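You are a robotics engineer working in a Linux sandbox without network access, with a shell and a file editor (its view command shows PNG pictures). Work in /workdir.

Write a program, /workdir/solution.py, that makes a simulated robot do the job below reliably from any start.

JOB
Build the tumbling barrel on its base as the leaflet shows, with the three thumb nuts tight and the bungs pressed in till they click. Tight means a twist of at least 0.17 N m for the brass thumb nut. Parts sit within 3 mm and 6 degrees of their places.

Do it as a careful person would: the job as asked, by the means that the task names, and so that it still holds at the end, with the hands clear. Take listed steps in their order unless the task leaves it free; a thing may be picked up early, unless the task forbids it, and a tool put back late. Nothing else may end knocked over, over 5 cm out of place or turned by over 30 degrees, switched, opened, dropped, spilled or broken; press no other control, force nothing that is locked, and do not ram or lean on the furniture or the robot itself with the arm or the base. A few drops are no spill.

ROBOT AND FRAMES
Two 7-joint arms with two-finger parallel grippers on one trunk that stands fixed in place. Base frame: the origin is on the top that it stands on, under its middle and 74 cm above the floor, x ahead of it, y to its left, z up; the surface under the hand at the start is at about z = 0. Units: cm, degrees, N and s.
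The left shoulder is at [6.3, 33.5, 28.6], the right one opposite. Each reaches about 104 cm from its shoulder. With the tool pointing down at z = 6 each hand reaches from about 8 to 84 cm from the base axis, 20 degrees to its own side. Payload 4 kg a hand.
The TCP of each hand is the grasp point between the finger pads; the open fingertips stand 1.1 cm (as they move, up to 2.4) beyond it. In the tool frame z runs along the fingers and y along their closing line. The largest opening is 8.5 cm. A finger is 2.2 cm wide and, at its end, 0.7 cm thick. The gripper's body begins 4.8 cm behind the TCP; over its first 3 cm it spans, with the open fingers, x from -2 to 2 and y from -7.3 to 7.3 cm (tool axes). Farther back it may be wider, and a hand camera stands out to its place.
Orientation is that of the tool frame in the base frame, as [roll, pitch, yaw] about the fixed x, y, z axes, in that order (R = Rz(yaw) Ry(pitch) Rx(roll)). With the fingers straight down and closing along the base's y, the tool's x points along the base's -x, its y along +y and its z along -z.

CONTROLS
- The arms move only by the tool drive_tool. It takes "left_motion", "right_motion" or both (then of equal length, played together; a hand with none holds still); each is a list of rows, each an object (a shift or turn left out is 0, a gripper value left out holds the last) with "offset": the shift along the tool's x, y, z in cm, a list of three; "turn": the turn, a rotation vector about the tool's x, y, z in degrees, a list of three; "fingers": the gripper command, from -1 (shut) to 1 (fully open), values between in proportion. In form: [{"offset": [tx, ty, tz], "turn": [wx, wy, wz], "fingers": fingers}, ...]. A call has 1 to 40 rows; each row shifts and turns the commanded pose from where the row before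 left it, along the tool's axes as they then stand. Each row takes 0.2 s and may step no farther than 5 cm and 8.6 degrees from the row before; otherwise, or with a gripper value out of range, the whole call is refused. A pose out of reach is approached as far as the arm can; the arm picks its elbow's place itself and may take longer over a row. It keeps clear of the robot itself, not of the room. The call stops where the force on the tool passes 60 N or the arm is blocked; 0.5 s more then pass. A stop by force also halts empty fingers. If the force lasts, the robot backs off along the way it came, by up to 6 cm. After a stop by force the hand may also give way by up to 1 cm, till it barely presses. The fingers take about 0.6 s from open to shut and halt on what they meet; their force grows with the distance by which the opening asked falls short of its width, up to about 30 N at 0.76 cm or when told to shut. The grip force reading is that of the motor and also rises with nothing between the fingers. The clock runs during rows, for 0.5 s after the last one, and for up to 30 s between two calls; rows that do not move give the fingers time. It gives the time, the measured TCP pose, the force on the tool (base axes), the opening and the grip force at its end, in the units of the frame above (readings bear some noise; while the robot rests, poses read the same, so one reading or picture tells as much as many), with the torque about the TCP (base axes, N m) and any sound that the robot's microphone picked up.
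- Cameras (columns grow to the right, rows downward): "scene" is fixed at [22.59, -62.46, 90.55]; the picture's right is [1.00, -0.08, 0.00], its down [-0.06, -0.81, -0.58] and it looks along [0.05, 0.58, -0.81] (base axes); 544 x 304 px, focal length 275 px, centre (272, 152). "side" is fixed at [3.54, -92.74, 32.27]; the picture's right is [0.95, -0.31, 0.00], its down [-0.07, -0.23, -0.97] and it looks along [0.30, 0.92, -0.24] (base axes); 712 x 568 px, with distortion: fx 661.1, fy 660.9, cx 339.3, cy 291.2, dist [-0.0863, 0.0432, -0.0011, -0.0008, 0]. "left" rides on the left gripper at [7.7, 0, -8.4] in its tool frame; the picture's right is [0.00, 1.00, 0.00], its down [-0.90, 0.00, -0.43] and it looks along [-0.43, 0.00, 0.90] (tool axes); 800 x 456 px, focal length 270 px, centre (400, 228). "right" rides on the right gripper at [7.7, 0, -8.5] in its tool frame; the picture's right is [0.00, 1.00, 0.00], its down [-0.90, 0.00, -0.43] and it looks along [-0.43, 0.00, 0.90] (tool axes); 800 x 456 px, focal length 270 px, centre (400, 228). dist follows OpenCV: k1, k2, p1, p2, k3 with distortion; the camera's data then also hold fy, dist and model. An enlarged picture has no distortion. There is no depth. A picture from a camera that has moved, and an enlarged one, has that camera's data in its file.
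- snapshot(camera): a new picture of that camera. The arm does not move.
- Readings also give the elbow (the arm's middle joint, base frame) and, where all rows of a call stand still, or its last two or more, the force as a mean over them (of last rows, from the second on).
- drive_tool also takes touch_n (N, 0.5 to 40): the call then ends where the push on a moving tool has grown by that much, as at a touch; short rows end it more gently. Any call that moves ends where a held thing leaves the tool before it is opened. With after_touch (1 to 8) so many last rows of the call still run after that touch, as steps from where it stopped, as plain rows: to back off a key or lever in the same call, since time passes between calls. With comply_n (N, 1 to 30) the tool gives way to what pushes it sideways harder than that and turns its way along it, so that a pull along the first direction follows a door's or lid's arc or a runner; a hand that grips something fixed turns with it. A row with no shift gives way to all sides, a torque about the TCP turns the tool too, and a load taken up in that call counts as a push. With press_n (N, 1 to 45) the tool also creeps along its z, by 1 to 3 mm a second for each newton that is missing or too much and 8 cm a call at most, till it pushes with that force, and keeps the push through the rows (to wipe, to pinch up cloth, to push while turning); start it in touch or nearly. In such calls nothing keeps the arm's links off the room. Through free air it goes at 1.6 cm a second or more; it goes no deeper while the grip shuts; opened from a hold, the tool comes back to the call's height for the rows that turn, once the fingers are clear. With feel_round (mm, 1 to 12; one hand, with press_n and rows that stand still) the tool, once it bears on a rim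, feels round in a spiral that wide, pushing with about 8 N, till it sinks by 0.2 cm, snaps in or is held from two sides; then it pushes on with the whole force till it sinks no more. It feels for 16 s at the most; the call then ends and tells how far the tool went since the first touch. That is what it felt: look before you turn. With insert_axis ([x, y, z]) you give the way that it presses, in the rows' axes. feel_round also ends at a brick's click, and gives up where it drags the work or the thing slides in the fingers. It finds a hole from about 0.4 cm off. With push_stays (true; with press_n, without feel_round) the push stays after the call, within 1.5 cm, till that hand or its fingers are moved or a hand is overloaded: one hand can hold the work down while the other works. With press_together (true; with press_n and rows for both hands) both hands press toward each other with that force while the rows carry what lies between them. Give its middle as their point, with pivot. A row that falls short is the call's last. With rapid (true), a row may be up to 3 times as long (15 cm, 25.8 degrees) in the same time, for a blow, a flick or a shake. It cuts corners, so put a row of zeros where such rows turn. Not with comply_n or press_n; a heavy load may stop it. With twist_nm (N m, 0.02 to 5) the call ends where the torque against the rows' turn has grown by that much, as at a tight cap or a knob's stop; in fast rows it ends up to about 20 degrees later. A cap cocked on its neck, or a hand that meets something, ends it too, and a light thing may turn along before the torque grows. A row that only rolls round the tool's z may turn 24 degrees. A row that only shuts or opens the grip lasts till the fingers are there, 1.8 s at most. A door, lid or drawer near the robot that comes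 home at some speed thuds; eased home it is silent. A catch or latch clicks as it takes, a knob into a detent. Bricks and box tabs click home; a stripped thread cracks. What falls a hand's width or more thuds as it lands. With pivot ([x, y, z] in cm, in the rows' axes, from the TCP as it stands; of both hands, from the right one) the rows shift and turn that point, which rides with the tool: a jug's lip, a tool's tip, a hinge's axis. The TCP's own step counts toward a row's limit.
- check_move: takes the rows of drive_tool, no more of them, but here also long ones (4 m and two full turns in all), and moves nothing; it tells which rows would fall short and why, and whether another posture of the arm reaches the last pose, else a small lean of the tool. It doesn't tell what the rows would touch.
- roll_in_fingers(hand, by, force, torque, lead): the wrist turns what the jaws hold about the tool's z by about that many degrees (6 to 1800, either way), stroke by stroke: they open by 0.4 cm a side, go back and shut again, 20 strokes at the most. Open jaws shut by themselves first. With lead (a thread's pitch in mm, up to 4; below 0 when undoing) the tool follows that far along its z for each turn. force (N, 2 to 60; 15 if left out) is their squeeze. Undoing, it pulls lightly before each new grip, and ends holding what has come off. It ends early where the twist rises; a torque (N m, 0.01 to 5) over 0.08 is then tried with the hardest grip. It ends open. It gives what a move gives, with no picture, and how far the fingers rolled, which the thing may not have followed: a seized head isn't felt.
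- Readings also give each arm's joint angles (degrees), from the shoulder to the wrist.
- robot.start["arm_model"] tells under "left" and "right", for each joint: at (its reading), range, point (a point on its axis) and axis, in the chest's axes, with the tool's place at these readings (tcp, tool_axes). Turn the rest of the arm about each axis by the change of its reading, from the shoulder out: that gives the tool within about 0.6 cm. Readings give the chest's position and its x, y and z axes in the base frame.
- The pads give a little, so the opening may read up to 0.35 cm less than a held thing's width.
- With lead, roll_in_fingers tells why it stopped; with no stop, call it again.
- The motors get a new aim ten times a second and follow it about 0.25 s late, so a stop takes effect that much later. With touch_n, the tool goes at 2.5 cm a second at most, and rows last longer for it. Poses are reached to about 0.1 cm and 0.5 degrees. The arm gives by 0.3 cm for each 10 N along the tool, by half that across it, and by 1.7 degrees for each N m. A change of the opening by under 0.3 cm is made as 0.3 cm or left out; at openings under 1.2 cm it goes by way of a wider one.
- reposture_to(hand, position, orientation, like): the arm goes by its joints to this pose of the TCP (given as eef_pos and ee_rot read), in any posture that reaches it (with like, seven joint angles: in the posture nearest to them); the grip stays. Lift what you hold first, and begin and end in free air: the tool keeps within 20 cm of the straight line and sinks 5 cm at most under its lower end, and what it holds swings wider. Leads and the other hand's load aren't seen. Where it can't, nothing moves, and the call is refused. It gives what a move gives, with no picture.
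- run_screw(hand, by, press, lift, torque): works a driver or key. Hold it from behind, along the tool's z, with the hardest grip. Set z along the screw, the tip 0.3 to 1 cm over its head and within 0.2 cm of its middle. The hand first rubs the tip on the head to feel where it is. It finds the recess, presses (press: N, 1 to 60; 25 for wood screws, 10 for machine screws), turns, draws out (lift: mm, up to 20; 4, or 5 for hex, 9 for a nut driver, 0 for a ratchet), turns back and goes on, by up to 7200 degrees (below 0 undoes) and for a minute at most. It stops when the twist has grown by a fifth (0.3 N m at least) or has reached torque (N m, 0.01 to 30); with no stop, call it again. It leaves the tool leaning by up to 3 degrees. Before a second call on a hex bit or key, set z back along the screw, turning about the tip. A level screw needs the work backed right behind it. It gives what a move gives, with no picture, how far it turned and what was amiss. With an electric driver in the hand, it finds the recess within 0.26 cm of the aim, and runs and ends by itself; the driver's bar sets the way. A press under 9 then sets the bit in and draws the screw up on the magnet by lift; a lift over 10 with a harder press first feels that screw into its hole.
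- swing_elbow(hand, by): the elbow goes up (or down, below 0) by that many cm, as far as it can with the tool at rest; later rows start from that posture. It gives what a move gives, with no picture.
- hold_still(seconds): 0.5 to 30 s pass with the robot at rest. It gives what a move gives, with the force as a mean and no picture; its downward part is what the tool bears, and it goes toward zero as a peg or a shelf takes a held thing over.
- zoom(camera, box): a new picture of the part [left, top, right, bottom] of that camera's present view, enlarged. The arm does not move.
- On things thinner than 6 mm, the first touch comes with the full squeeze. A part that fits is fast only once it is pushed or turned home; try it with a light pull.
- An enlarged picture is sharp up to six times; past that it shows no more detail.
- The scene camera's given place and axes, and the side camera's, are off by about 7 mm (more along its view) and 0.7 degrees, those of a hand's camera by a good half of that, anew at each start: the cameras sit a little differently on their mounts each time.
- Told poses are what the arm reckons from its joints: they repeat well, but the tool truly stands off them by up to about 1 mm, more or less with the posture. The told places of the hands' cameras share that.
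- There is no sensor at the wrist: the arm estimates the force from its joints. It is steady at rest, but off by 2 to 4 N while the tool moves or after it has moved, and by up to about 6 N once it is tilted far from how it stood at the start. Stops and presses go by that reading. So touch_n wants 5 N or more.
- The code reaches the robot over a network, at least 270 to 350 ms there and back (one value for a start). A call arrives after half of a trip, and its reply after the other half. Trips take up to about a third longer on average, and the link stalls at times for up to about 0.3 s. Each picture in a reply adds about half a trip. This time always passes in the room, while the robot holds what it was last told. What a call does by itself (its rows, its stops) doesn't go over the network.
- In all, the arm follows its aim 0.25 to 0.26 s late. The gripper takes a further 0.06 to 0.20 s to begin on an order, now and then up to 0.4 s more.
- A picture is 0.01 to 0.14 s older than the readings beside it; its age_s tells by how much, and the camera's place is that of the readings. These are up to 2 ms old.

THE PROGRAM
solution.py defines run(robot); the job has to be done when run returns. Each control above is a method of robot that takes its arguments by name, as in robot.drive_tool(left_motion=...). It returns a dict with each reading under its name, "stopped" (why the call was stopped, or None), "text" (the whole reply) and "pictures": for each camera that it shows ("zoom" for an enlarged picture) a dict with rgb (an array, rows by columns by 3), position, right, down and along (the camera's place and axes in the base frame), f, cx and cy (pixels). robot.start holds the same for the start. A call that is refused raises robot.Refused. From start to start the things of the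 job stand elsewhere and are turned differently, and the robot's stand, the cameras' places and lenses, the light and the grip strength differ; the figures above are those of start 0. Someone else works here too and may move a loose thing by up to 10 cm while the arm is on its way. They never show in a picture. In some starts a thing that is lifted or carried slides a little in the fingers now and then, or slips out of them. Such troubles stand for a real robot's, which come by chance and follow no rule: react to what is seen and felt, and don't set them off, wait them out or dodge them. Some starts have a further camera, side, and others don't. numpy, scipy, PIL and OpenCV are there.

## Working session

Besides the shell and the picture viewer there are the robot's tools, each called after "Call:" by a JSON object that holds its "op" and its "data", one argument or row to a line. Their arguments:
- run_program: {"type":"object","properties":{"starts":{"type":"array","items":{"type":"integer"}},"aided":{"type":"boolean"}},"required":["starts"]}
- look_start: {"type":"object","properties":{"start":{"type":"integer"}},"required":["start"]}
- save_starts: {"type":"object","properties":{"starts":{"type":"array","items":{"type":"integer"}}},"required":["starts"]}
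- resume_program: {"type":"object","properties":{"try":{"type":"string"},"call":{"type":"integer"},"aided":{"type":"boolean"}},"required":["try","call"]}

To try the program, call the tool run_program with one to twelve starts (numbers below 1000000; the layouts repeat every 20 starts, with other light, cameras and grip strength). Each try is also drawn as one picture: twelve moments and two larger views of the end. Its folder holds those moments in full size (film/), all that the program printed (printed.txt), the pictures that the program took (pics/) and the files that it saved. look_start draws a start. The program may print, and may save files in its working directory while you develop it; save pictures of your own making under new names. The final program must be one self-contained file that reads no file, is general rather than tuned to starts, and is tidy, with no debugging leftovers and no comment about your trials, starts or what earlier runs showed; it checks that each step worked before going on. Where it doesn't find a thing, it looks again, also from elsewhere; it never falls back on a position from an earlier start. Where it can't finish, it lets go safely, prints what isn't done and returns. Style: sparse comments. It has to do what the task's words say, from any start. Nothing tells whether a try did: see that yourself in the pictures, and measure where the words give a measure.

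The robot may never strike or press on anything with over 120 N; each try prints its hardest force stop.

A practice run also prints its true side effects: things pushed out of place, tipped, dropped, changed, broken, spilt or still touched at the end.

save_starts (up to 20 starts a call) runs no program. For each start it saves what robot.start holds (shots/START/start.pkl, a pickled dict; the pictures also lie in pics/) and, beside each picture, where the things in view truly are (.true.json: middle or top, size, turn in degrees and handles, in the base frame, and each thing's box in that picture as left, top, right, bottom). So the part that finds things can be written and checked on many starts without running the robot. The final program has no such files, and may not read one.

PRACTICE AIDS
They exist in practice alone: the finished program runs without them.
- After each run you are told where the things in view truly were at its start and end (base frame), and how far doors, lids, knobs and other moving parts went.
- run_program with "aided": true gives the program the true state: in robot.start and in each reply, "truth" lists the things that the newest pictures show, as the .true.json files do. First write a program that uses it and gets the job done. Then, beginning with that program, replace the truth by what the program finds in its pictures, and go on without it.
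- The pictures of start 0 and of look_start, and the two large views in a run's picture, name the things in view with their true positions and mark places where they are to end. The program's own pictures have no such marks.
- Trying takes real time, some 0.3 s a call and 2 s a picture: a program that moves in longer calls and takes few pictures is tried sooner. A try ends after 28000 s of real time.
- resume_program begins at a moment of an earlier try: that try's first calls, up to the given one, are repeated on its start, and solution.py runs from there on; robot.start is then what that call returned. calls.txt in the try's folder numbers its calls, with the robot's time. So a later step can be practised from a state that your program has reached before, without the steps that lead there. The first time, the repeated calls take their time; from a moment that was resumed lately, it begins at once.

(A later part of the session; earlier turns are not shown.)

```bash
cd /workdir; ls; wc -l dev/src/*.py dev/*.py | tail -60; cat mk.sh
```

```text
__pycache__
bak
dev
mk.sh
pics
runs
shots
solution.py
start0
tmp
    28 dev/e3.py
    15 dev/e4.py
    51 dev/e5.py
    23 dev/e6.py
    30 dev/e7.py
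    24 dev/e8.py
    18 dev/e9.py
    12 dev/e_head.py
     6 dev/ed.py
    11 dev/f1.py
    14 dev/f2.py
    31 dev/f3.py
    16 dev/f4.py
    21 dev/f5.py
    14 dev/g1.py
    23 dev/geo1.py
    35 dev/geo2.py
    82 dev/geo3.py
    19 dev/geo4.py
    14 dev/h1.py
    28 dev/h2.py
    21 dev/k1.py
    43 dev/lib0.py
   145 dev/mock.py
     1 dev/model14.py
    11 dev/n1.py
    22 dev/n2.py
    16 dev/p1.py
    10 dev/p2.py
    15 dev/p3.py
    25 dev/p4.py
    22 dev/q1.py
    21 dev/q2.py
    20 dev/q3.py
    17 dev/r1.py
    11 dev/r2.py
    18 dev/r3.py
    23 dev/rep.py
    14 dev/s1.py
    14 dev/show.py
    14 dev/t1.py
    15 dev/t2.py
    38 dev/t3.py
    23 dev/t4.py
    23 dev/t5.py
    33 dev/t6.py
    31 dev/t7.py
    14 dev/t8.py
     9 dev/tr.py
    25 dev/util.py
    33 dev/x1.py
   103 dev/x2.py
    85 dev/x3.py
    89 dev/x4.py
    16 dev/x5.py
    14 dev/x6.py
    18 dev/x7.py
    20 dev/x8.py
    22 dev/x9.py
  3614 total
#!/bin/bash
cd /workdir
cat dev/src/*.py "$@" > solution.py && python3 -m py_compile solution.py && wc -l solution.py
```

```bash
cd /workdir; cat dev/src/a_math.py dev/src/b_arm.py dev/src/c_shapes.py
```

```text
"""Builds the tumbling barrel on its base. Units: cm, degrees, N."""
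from contextlib import suppress
from functools import cached_property, lru_cache
from itertools import combinations, dropwhile, islice, product

import cv2
import numpy as np
from scipy.ndimage import gaussian_filter1d
from scipy.optimize import least_squares
from scipy.spatial.transform import Rotation

UP = np.array([0.0, 0.0, 1.0])


class Trouble(Exception):
    """The job can't go on."""


class Setback(Exception):
    """A step went wrong and may be tried again."""


# ---------------------------------------------------------------- poses (4 x 4)

def shift(x=0.0, y=0.0, z=0.0):
    T = np.eye(4)
    T[:3, 3] = x, y, z
    return T


def turn(vector):
    T = np.eye(4)
    T[:3, :3] = cv2.Rodrigues(np.radians(np.asarray(vector, float)))[0]
    return T


def rx(angle):
    return turn([angle, 0, 0])


def ry(angle):
    return turn([0, angle, 0])


def rz(angle):
    return turn([0, 0, angle])


def many(shifts, turns):
    poses = np.tile(np.eye(4), (len(shifts), 1, 1))
    poses[:, :3, 3], poses[:, :3, :3] = shifts, Rotation.from_rotvec(np.radians(turns)).as_matrix()
    return poses


def inverse(T):
    return np.linalg.inv(T)


def apply(T, points):
    return np.asarray(points) @ T[:3, :3].T + T[:3, 3]


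def rotation(T):
    return np.degrees(Rotation.from_matrix(T[:3, :3]).as_rotvec())


def placed(point, T):
    T = T.copy()
    T[:3, 3] = point
    return T


def raised(T, z):
    return placed([T[0, 3], T[1, 3], z], T)


def wrap(angle):
    return (angle + 180) % 360 - 180


def unit(angle):
    return np.array([np.cos(np.radians(angle)), np.sin(np.radians(angle)), 0.0])


def heading(vector):
    return np.degrees(np.arctan2(vector[1], vector[0]))


def norm(vector):
    return np.linalg.norm(vector, axis=-1)


def apart(A, B):
    return norm(A[:2, 3] - B[:2, 3])


def lean(T):
    return np.degrees(np.arccos(np.clip(T[2, 2], -1, 1)))


def along(axis):
    """A turn that takes z to the axis and leaves y level."""
    return rz(heading(axis)) @ ry(np.degrees(np.arccos(np.clip(axis[2] / norm(axis), -1, 1))))


def down(yaw, pitch=0.0):
    """Fingers down, the camera's side toward yaw; pitch swings the fingers to that side."""
    return rz(yaw) @ rx(180) @ ry(pitch)


# ---------------------------------------------------------------- arms

MOUNT = shift(7.70, 0, -8.485) @ rz(90) @ rx(-25.5)
FOCAL, CENTRE = 270.5, np.array([400.0, 228.0])
TIP = 2.43
WIDE = 8.5


def tip(opening):
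    """How far the fingertips stand beyond the TCP."""
    return min(TIP, (5.68 ** 2 - (opening / 2 - 0.55) ** 2) ** 0.5 - 3.2)


class Arm:
    def __init__(self, robot, name):
        self.robot, self.name = robot, name
        self.error, self.wood, self.load, self.holds, self.dropped = np.eye(4), None, None, [], None
        self.read_model(robot.start['arm_model'][name], np.array(robot.start['chest position']))
        self.read(robot.start)
        self.aim, self.first_view = self.T, View(self, robot.start['pictures'][name])
        outward = 55 * np.sign(self.shoulder[1])
        self.home = shift(*(self.shoulder + 44 * unit(outward) + 7 * UP)) @ down(outward)

    def read_model(self, model, chest):
        """Straightens the told arm to get its shoulder, link lengths and joint senses."""
        T, axes, points = np.eye(4), [], []
        for axis, point, angle in zip(np.array(model['axis']), np.array(model['point']), model['at']):
            axes.append(T[:3, :3] @ axis)
            points.append(apply(T, point) + chest)
            T = T @ shift(*point) @ turn(-angle * axis / norm(axis)) @ shift(*-point)
        self.sense = np.sign([axis[1 if i % 2 else 2] for i, axis in enumerate(axes)])
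        self.flange = np.eye(4)
        self.flange[:3, :3] = np.round(T[:3, :3] @ np.array(model['tool_axes']).T)
        self.shoulder = np.array([points[0][0], points[0][1], points[1][2]])
        self.links = np.diff([points[1][2], points[3][2], points[5][2], (apply(T, model['tcp']) + chest)[2]])
        self.limit = np.array(model['range'])[:, 1]

    def joints(self, T):
        """Joint angles for a tool pose with the elbow up, or None."""
        upper, fore, hand = self.links
        wrist = T[:3, 3] - hand * T[:3, 2] - self.shoulder
        span = norm(wrist)
        bend = (span ** 2 - upper ** 2 - fore ** 2) / (2 * upper * fore)
        if abs(bend) >= 1:
            return None
        q1, q4 = heading(wrist), np.degrees(np.arccos(bend))
        q2 = np.degrees(np.arccos(wrist[2] / span) - np.arccos((span ** 2 + upper ** 2 - fore ** 2) / (2 * span * upper)))
        rest = (rz(q1) @ ry(q2 + q4)).T @ T @ self.flange.T
        q5, q6 = heading(rest[:, 2]), lean(rest)
        q7 = heading(((rz(q5) @ ry(q6)).T @ rest)[:, 0])
        return np.array([q1, q2, 0, q4, q5, q6, q7]) * self.sense

    def strain(self, T):
        """How awkward a tool pose is; infinite out of reach or with the wrist at the other arm."""
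        q = self.joints(T)
        if q is None or min(q[3], abs(q[5])) < 12 or np.any(abs(q[:6]) > self.limit[:6] - [30, 5, 0, 2.5, 65, 4]):
            return np.inf
        if norm((T[:3, 3] - self.links[2] * T[:3, 2] - self.shoulder * [1, -1, 1])[:2]) < 14:
            return np.inf
        return ((max(0, abs(q[6]) - 80) / 40) ** 2 + max(0, q[3] - 137) / 4 + (max(0, 50 - q[3]) / 12) ** 2
                + (q[4] / 70) ** 2 + max(0, 25 - abs(q[5])) / 6)

    def read(self, reply):
        self.reply = reply
        self.T = shift(*reply[self.name + '_eef_pos'])
        self.T[:3, :3] = Rotation.from_euler('xyz', reply[self.name + '_ee_rot'], degrees=True).as_matrix()
        self.q = np.array(reply[self.name + '_joint angles'])
        self.opening = reply[self.name + '_opening']

    def drive(self, way, opening=None, step=4.8, **options):
        """Leads the commanded pose through the poses of way; False if it was stopped."""
        rows, last, free = [], self.aim, True
        for T in way:
            move = inverse(last) @ T
            count = int(max(1, np.ceil(norm(move[:3, 3]) / step), np.ceil(norm(rotation(move)) / 8.4)))
            spin = rotation(move) / count
            rows += [{'offset': (turn(-i * spin)[:3, :3] @ move[:3, 3] / count).tolist(), 'turn': spin.tolist()}
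                     for i in range(count)]
            last = T
        if opening is not None:
            rows[0]['fingers'] = float(np.clip(opening / 4.26 - 1, -1, 1))
        while rows and free:
            self.read(self.robot.drive_tool(**{self.name + '_motion': rows[:40]}, **options))
            rows, free = rows[40:], not self.reply['stopped'] and 'out of reach' not in self.reply['text']
        if 'as far along as the tool got' in self.reply['text']:
            self.aim = raised(last, self.T[2, 3])
        else:
            self.aim = last if free else self.T
        self.feel_load()
        return free

    def feel_load(self):
        if self.load and ('left the tool' in self.reply['text'] or self.opening < 0.25):
            self.dropped, self.load = self.held(), None
            raise Setback('it slipped out of the fingers')

    def held(self, view=None):
        """The load in the base frame, now or when the view was taken."""
        return Thing(self.load.kind, (view.tool if view else self.T) @ self.load.T)

    def arrived(self, T, within=0.22):
        miss = inverse(self.T) @ T
        return norm(miss[:3, 3]) < within and norm(rotation(miss)) < 4 * within

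    def go(self, *way, **options):
        """A move through free air."""
        free = self.drive(way, **options)
        if free and not self.arrived(way[-1]):
            self.aim = self.T
            free = self.drive(way[-1:]) and self.arrived(way[-1], 0.6)
        if not free:
            raise Setback('the arm was held up')

    def step(self, T, view, **options):
        """From where the view was taken to T: up before sideways, sideways before down."""
        T = T @ inverse(view.tool) @ self.aim
        corner = raised(T, self.aim[2, 3]) if T[2, 3] < self.aim[2, 3] else raised(self.aim, T[2, 3])
        return self.drive([corner, T], step=0.5, **options)

    def grip(self, opening):
        self.drive([self.aim], opening=opening)

    def wiggle(self, radius):
        """Presses down while the hand goes round in a small circle."""
        middle = self.aim
        self.drive([shift(*(radius * unit(angle))) @ middle for angle in range(0, 720, 45)] + [middle],
                   press_n=12, insert_axis=(-middle[2, :3]).tolist())
        self.aim = raised(middle, self.T[2, 3])

    def feel_in(self, force):
        self.drive([self.aim] * 8, press_n=force, feel_round=3)
        self.aim = self.T

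    def roll(self, angle):
        """Screws on the nut between the fingers; True once it is tight."""
        self.read(self.robot.roll_in_fingers(hand=self.name, by=angle, force=15, torque=0.25, lead=1.0))
        self.aim = self.T
        if self.opening < 1:
            self.dropped = Thing(NUT, self.T)
            raise Setback('it fell off the rod')
        return 'rose to the torque' in self.reply['text']

    def polar(self, T):
        """Azimuth and radius round the shoulder, height, wrist turn and lean of a tool pose."""
        radial = T[:3, 3] - self.shoulder
        local = rz(-heading(radial)) @ placed([0, 0, 0], T)
        axis = np.cross(-UP, local[:3, 2])
        tilt = axis / max(norm(axis), 1e-9) * (180 - lean(local))
        return np.r_[heading(radial), norm(radial[:2]), T[2, 3], heading((turn(-tilt) @ local)[:, 0]), tilt]

    def way(self, T, height, bulge=0):
        """From above the hand to above T, round the shoulder and without winding the wrist past its end."""
        first, last = (self.polar(raised(end, max(height, end[2, 3]))) for end in (self.aim, T))
        wound = -self.q[6] * self.sense[6]
        first[3] = wound + wrap(first[3] - wound)
        change = last - first
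        count = int(max(norm([np.radians(change[0]) * max(first[1], last[1]), abs(change[1]) + 3 * abs(bulge), change[2]]) / 4.5,
                        norm([abs(change[0] + change[3]), *change[4:]]) / 7.8)) + 2
        steps = np.linspace(first, last, count)
        steps[:, 1] += bulge * np.sin(np.linspace(0, np.pi, count))
        return [raised(shift(*(self.shoulder + radius * unit(azimuth))), z) @ rz(azimuth) @ turn(tilt) @ down(wrist)
                for azimuth, radius, z, wrist, *tilt in steps]

    def twisted(self):
        q = self.joints(self.T)
        return q is not None and max(abs(wrap(self.q - q))[[0, 2, 6]]) > 40

    def reposture(self):
        T = self.aim
        with suppress(self.robot.Refused):
            self.read(self.robot.reposture_to(
                hand=self.name, position=T[:3, 3].tolist(), like=self.joints(self.T).tolist(),
                orientation=Rotation.from_matrix(T[:3, :3]).as_euler('xyz', degrees=True).tolist()))
        self.aim = T if self.arrived(T) else self.T

    def picture(self, points=None):
        """The whole view, or one enlarged to show the points."""
        if points is None:
            return View(self, self.robot.snapshot(camera=self.name)['pictures'][self.name])
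        seen = apply(inverse(self.T @ MOUNT @ self.error), points)
        pixels = np.clip(CENTRE + FOCAL * seen[:, :2] / np.maximum(seen[:, 2:], 1e-3), 0, 2 * CENTRE)
        half = CENTRE * np.clip(np.max((np.ptp(pixels, axis=0) / 2 + 10) / CENTRE), 1 / 5, 1)
        middle = np.clip((pixels.min(0) + pixels.max(0)) / 2, half, 2 * CENTRE - half)
        box = np.clip(np.r_[middle - half, middle + half], 0, np.r_[2 * CENTRE, 2 * CENTRE])
        return View(self, self.robot.zoom(camera=self.name, box=box.tolist())['pictures']['zoom'])


# ---------------------------------------------------------------- shapes

def polygon(apothem, sides=36, first=0.0, at=(0, 0, 0)):
    reach = apothem / np.cos(np.pi / sides)
    return np.array([at + reach * unit(first + 360 * (i + 0.5) / sides) for i in range(sides)])[:, :2]


def oblong(x0, x1, y0, y1):
    return [(x0, y0), (x1, y0), (x1, y1), (x0, y1)]


def edge(a, b, face, other, sharp=True):
    """Samples of an edge: point, direction, the normals of both faces, and whether it shows face-on too."""
    a, b = np.array(a, float), np.array(b, float)
    count = 8 if sharp else int(norm(b - a)) + 2
    return [np.r_[a + (b - a) * (i + 0.5) / count, (b - a) / norm(b - a), face, other, sharp] for i in range(count)]


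def ring(radius, z, face=UP, at=(0, 0, 0), upright=True):
    return [np.r_[at + radius * unit(angle) + z * UP, unit(angle + 90), face, unit(angle) if upright else face, True]
            for angle in np.arange(0, 360, 15 if radius < 3 else 5)]


def hole(radius, z, at=(0, 0, 0), face=UP):
    return ring(radius, z, face, at, upright=False)


def wall(a, b):
    """Where a black wall of the base, facing to the right of a-b, meets the bright floor."""
    face = np.cross(b - a, UP) / norm(b - a)
    return edge(a + 0.8 * UP, b + 0.8 * UP, face, face) + edge(a + 2.2 * UP, b + 2.2 * UP, face, UP, False) * 2


class Solid:
    """An upright convex prism."""

    def __init__(self, outline, low, high):
        self.outline, self.low, self.high = np.array(outline, float), low, high
        sides = np.roll(self.outline, -1, 0) - self.outline
        normals = sides[:, ::-1] * [1, -1] / norm(sides)[:, None]
        self.normals = np.r_[np.c_[normals, np.zeros(len(normals))], [UP, -UP]]
        self.depths = np.r_[np.sum(normals * self.outline, 1), high, -low]
        self.corners = np.array([[*corner, z] for z in (low, high) for corner in self.outline])

    def beyond(self, points):
        return points @ self.normals.T - self.depths

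    def edges(self):
        (low, high), faces, found = np.split(self.corners, 2), self.normals[:-2], []
        for i in range(len(faces)):
            found += edge(low[i], high[i], faces[i - 1], faces[i], len(faces) < 9)
            if len(faces) < 9:
                found += edge(low[i - 1], low[i], faces[i - 1], -UP) + edge(high[i - 1], high[i], faces[i - 1], UP)
        return found


class Cylinder(Solid):
    def __init__(self, radius, low, high, at=(0, 0, 0)):
        super().__init__(polygon(radius, at=at), low, high)
        self.rims = ring(radius, low, -UP, at) + ring(radius, high, UP, at)

    def edges(self):
        return super().edges() + self.rims


class Kind:
    """A sort of thing, standing on its origin.

    To mount a part, the fingertips take it at the height level, where it is width wide. It meets its seat entry above
    its place. holds are the yaws and widths at which a fallen one can be pinched, and stations the heights.
    hues bounds its red-green and green-blue against the bench's."""

    def __init__(self, name, solids, width=0.0, level=0.0, entry=1.4, symmetry=360, yaws=(0,), holds=None, stations=None,
                 hues=None, marks=(), plain=False):
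        self.name, self.solids, self.width, self.level, self.entry = name, solids, width, level, entry
        self.turns, self.yaws, self.hues, self.holds = range(0, 360, symmetry), yaws, hues, holds or {0: width}
        self.corners = np.concatenate([solid.corners for solid in solids])
        self.height, self.radius = self.corners[:, 2].max(), norm(self.corners[:, :2]).max()
        self.stations, self.long = stations or np.linspace(1.3, self.height - 1.3, 5), self.height > 9
        self.edges = np.array([*marks, *([] if plain else sum((solid.edges() for solid in solids), []))])

    def grasp(self, yaw, pitch):
        cos, sin, _ = unit(pitch)
        return shift(z=self.level + cos + 0.8 * abs(sin)) @ down(yaw, pitch) @ shift(z=1 - tip(self.width))

    def righted(self, G, width):
        """The hand's pose on a part after it has shut at the pose G; thin parts turn their faces to the pads."""
        if width > 1:
            return G
        swing = Rotation.align_vectors([[0, np.sign(G[1, 1]), 0]], [G[:3, 1]])[0].as_rotvec(degrees=True)
        return placed(apply(G, 1.4 * UP) * [1, 0, 1], turn(swing) @ G) @ shift(z=-1.4)

    def rests(self, G):
        """The cost and the pose of each way in which a hand at the pose G on a part can put it down."""
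        for roll in (0,) if self is PLATE else (0, 180, 90, 270) if self.long else (0, 90, 270):
            rest = ry(roll) @ rz(90 - heading(G[:, 1]))
            if (pitch := 180 - lean(rest @ G)) < 80:
                yield 25 * (roll % 180 > 0) + (pitch / 38) ** 2, raised(rest, -apply(rest, self.corners)[:, 2].min())


@lru_cache(256)
def shadow(kind, pose):
    """A box round a thing, and the planes that bound each of its solids together with the room under it."""
    T, hulls = np.reshape(pose, (4, 4)), []
    for solid in kind.solids:
        normals = solid.normals @ T[:3, :3].T
        depths, upper = solid.depths + normals @ T[:3, 3], normals[:, 2] > 0.02
        rim = Solid(cv2.convexHull(np.float32(apply(T, solid.corners)[:, :2].round(2)))[:, 0], 0, 0)
        hulls.append((np.r_[normals[upper], rim.normals[:-2]], np.r_[depths[upper], rim.depths[:-2]]))
    corners = apply(T, kind.corners)
    return (corners.min(0) - [3, 3, np.inf], corners.max(0) + 3), hulls


class Thing:
    def __init__(self, kind, T):
        self.kind, self.T, self.doubted = kind, T, False

    def at(self, height=0.5):
        return apply(self.T, height * self.kind.height * UP)

    def corners(self):
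        return apply(self.T, self.kind.corners)

    def square_up(self):
        """Of the poses that look the same, takes the handiest."""
        if self.kind.long and lean(self.T) > 90:
            self.T = self.T @ shift(z=self.kind.height) @ ry(180)
        if len(self.kind.turns) > 6:
            self.T = placed(self.T[:3, 3], along(self.T[:3, 2]))

    def is_at(self, T):
        return (norm(self.at() - Thing(self.kind, T).at()) < 0.45
                and any(norm(rotation(inverse(T @ rz(a)) @ self.T)) < 10 for a in self.kind.turns))

    def distance(self, points):
        """From the points to the thing, counting all that lies under it as solid."""
        (low, high), hulls = shadow(self.kind, tuple(self.T.ravel()))
        points = np.asarray(points)
        points = points[np.all((points > low) & (points < high), 1)]
        return min((points @ normals.T - depths).max(1).min(initial=3.0) for normals, depths in hulls) if len(points) else 3.0

    def holds(self, points):
        local = apply(inverse(self.T), points)
        return np.any([solid.beyond(local).max(1) < 0 for solid in self.kind.solids], 0)

    def cuts(self, eye, points):
        """The share of each line from the eye to a point that lies before the thing."""
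        local, shares = apply(inverse(self.T), np.r_[[eye], points]), np.ones(len(points))
        for solid in self.kind.solids:
            depths = solid.beyond(local) + 0.02
            start, end = depths[0], depths[1:]
            open_ = ~((start > 0) & (end > 0)).any(1)
            crossing = start / (start - end[open_] + 1e-12)
            into, out = np.where(start > 0, crossing, 0).max(1), np.where(end[open_] > 0, crossing, 1).min(1)
            shares[open_] = np.minimum(shares[open_], np.where(into < out, into, 1))
        return shares

    def hides(self, eye, points):
        return self.cuts(eye, points) < 1


def base_kind():
    solids, marks = [Cylinder(9.7, 0, 0.8), Solid(polygon(1.13, 6, 30), 0.8, 2.2)], ring(9.7, 0.8)
    for angle in range(0, 360, 60):
        out, side = unit(angle), unit(angle + 90)
        solids.append(Solid([(r * out + s * r * side / 3 ** 0.5)[:2] for r, s in ((4.77, -1), (6.5, -1), (6.5, 1), (4.77, 1))], 0.8, 2.2))
        marks += wall(6.5 * out - 3.5 * side, 6.5 * out + 3.5 * side) + wall(4.77 * out + 1.9 * side, 4.77 * out - 1.9 * side)
    for angle in THIRDS:
        out, side = -unit(angle), 0.58 * unit(angle - 90)
        solids += [Solid([(r * out + s * side)[:2] for r, s in ((1, -1), (5.2, -1), (5.2, 1), (1, 1))], 0.8, 2.2),
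                   Cylinder(0.6, 0.8, 12.4, -8.5 * out)]
        marks += wall(1.6 * out - side, 4.6 * out - side) + wall(4.6 * out + side, 1.6 * out + side)
        marks += hole(0.22, 12.4, -8.5 * out)[::3]
    return Kind('base', solids, symmetry=120, marks=marks, plain=True)


def leaflet_lines():
    """The rim of the sloping leaflet and the rules between its rows; y is up."""
    up, face, side = unit(60), unit(150), UP
    lines = [(s * up + z * side, s * up + (z + 14) * side) for s in (0.5, 9.8, 18.8, 31) for z in (-21, -7, 7)]
    lines += [(s * up + z * side, (s + 7.5) * up + z * side) for s in (1, 8.5, 16, 23.5) for z in (-21, 21)]
    return sum((edge(a, b, face, face) for a, b in lines), [])


def pad_lines(side):
    """The rim of a pad of the open gripper, in the tool frame."""
    rim = [(-0.96, 0, -3.5), (-0.96, 0, -0.6), (-0.78, 0, -0.18), (-0.36, 0, 0), (0.64, 0, 0), (1.12, 0, -0.25), (1.12, 0.7, -0.25)]
    rim, face = (np.array(rim) + [0, 4.26, tip(WIDE) - 0.05]) * [1, side, 1], [0, -side, 0]
    return sum((edge(a, b, face, face)[::1 if norm(b - a) > 0.65 else 3] for a, b in zip(rim, rim[1:])), [])


THIRDS = (90, 210, 330)
GREY, BLUE, WOOD = ((-0.6, -0.75), (-0.04, -0.09)), ((-3, -3), (-0.15, -0.44)), ((-0.14, -0.2), (0.15, 0.2))
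AXLE = Kind('axle', [Solid(polygon(0.8, 6, 30), 0.15, 13.85), Solid(polygon(0.65, 6, 30), 0, 14)], 1.6, 8.5, symmetry=60,
            holds={0: 1.6, 30: 1.72}, hues=GREY)
VANE = Kind('vane', [Solid(oblong(-2, 2, -0.25, 0.25), 0.03, 9.8)], 0.5, 6.0, symmetry=180, holds={0: 0.5, 90: 4.0}, hues=BLUE)
STAVE = Kind('stave', [Solid([(-2.94, -0.4), (2.94, -0.4), (3.4, 0.4), (-3.4, 0.4)], 0, 10)], 0.8, 8.5, yaws=(0, 180),
             holds={0: 0.8, 90: 6.7, 180: 0.8, 270: 6.7}, hues=WOOD)
TUBE = Kind('tube', [Cylinder(0.7, 0.03, 10)], 1.4, 5.2, 11.6, 15, hues=GREY)
PLATE = Kind('plate', [Solid(polygon(6.45, 6), 0, 0.8), Cylinder(9.7, 0.8, 1.6), Cylinder(1.7, 1.6, 3.8)],
             3.4, 1.75, 4.8, 120, range(90, 210, 15), dict.fromkeys(range(0, 120, 30), 3.4), [3.0], ((-2, -0.3), (-0.33, 0.3)),
             sum((hole(0.45, 1.6, 8.5 * unit(angle)) + hole(1.05, 1.6, 3.6 * unit(angle)) for angle in THIRDS), []))
NUT = Kind('nut', [Cylinder(0.7, 0, 0.45), Cylinder(1.25, 0.45, 1.5)], 2.5, 0.5, 0.8, 15, stations=[0.95, 1.35],
           hues=((-0.25, 0.3), (0.2, 3)), marks=hole(0.4, 1.5) + hole(0.4, 0, face=-UP))
BUNG = Kind('bung', [Cylinder(0.88, 0, 0.2), Cylinder(1.05, 0.2, 0.7), Cylinder(1.34, 0.7, 0.97), Cylinder(0.78, 0.97, 2.36)],
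            1.6, 1.18, 0.7, 15, holds={0: 2.7}, stations=[0.9, 1.35], hues=((0.22, 0), (2, 3)))
BASE = base_kind()
ROD = Kind('rod', [Cylinder(0.3, 9, 12.3), Cylinder(0.22, 12.3, 12.4)])
LEAFLET = Kind('leaflet', [Solid([(0, 0), (19.5, 0), (15.6, 27)], -21, 21)], plain=True, marks=leaflet_lines())
STRIP = Kind('strip', [Solid(oblong(8.7, 13, -38.7, -12), 0, 0.4)], plain=True)
WALL = Kind('wall', [Solid(oblong(37.8, 60, -130, 130), 0, 90)], plain=True)
NEXT_BENCH = Kind('next bench', [Solid(oblong(-22, 38, -30, 30), 0, 14), Solid(oblong(13, 38, -24, 24), 0, 28)], plain=True)
PADS = Kind('pads', [Solid(oblong(-1, 1, -5, 5), -9, -8)], plain=True, marks=pad_lines(1) + pad_lines(-1))
COLUMN = Kind('column', [Cylinder(4.8, 0, 36)])
BENCH = (-41, -59), (37, 47)

# Where the parts stand in the rack, and where they go on the base.
STOCK = ([(AXLE, shift(7.5, 9.5, 0.6) @ rz(90))] + [(VANE, shift(x, 9.5, 0.6) @ rz(90)) for x in (-1, -5.5, -10)]
         + [(STAVE, shift(x, 0, 0.6) @ rz(-90)) for x in (10, 6, 2, -2, -6, -10)]
         + [(TUBE, shift(x, 16.4, 0.6)) for x in (7, 0, -7)])
STEPS = [(AXLE, [shift(z=0.8)]),
         (VANE, [rz(angle) @ shift(3.24, 0, 0.8) for angle in (30, 150, 270)]),
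         (STAVE, [rz(angle - 90) @ shift(0, 5.6, 0.8) for angle in (0, 60, 120)]),
         (STAVE, [rz(angle - 90) @ shift(0, 5.6, 0.8) for angle in (180, 240, 300)]),
         (TUBE, [rz(angle) @ shift(8.5, 0, 0.8) for angle in THIRDS]),
         (PLATE, [shift(z=10.0)]),
         (NUT, [rz(angle) @ shift(8.5, 0, 11.6) for angle in THIRDS]),
         (BUNG, [rz(angle) @ shift(3.6, 0, 10.9) for angle in THIRDS])]


def holder(kind, T):
    x, y = abs(kind.corners[:, :2]).max(0) + 0.48
    return Solid(apply(T, np.c_[oblong(-x, x, -y, y), np.zeros(4)])[:, :2], 0.6, 2.1)


RACK = Kind('rack', [Solid(oblong(-12.7, 12.7, -4.8, 18.8), 0, 0.6)] + [holder(kind, T) for kind, T in STOCK])
STOCKED = Kind('stocked rack', RACK.solids + [Solid(apply(T, np.c_[kind.solids[0].outline, 0 * kind.solids[0].outline[:, 0]])[:, :2],
                                                    0.6, 0.6 + kind.height) for kind, T in STOCK], plain=True,
               marks=RACK.solids[0].edges() + [np.r_[apply(T, row[:3]), (row[3:12].reshape(3, 3) @ T[:3, :3].T).ravel(), row[12]]
                                               for kind, T in STOCK for row in kind.edges[::2] if row[2] > 2.2])
BASE_TOPS = np.r_[BASE.edges[BASE.edges[:, 2] == 2.2][::2], hole(9.7, 0.8)[::2]]
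RACK_TOPS = STOCKED.edges[abs(STOCKED.edges[:, 2] - 10.5) < 0.15]


def skin(x0, x1, y0, y1, zs, pitch=0.95):
    """Points round an oblong at each of the heights zs."""
    xs, ys = (np.linspace(a, b, int((b - a) / pitch) + 2) for a, b in ((x0, x1), (y0, y1)))
    return [(x, y, z) for x, y, z in product(xs, ys, zs) if x in (x0, x1) or y in (y0, y1) or len(zs) > 1 and z == zs[0]]


@lru_cache(64)
def hand_points(opening):
    """Points on the skin of the gripper, its camera and the wrist, in the tool frame; the fingers may yet close a little."""
    h, end, points = opening / 2, tip(max(opening - 1.2, 0)), []
    # Across a finger: z, half its breadth, its inner and its outer side.
    cuts = np.array([(-8.3, 1.95, 3, 6.4 + h / 4), (-6.4, 1.35, 3, 6.4 + h / 4), (end - 4.5, 1.35, h, h + 3.2),
                     (end - 2.7, 1.1, h, h + 1.35), (end - 0.7, 1.1, h, h + 1.35), (end - 0.4, 1.1, h, h + 0.7), (end, 0.75, h, h + 0.7)])
    for z in np.r_[cuts[-2:, 0], np.arange(end - 0.7, -8.3, -0.8)]:
        x, inner, outer = (np.interp(z, cuts[:, 0], column) for column in cuts.T[1:])
        points += skin(-x, x, inner, outer, [z]) + skin(-x, x, -outer, -inner, [z])
    for x0, x1, y, z0, z1 in ((-1.95, 1.95, 4, -4.8, -7.5), (-3.75, 3.75, 3.75, -7.5, -13), (-5.5, -3.75, 2.5, -8.3, -10),
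                              (3.75, 9.9, 1.4, -8, -12.5), (3, 7.9, 4.7, -14, -15)):
        points += skin(x0, x1, -y, y, np.arange(z0, z1, -0.95))
    points += [4.6 * unit(angle + 9 * z) - z * UP for z in range(13, 35) for angle in range(0, 360, 15 if z < 19 else 60)]
    return np.array(points, float)


def fingers(tool, opening):
    """Both fingers as things that hide part of a picture."""
    h = opening / 2 + 0.07 if opening > 0.3 else -0.1
    kind = Kind('finger', [Solid(oblong(h, h + 1.4, -2.5, tip(opening) + 0.1), -1.2, 1.2),
                           Solid([(h, -1.3), (h / 3 + 0.5, -7), (7 + h / 4, -7), (h + 3.4, -1.8), (h + 1.5, 0)], -1.9, 1.9)], plain=True)
    return [Thing(kind, tool @ rz(side) @ rx(90)) for side in (90, -90)]
```

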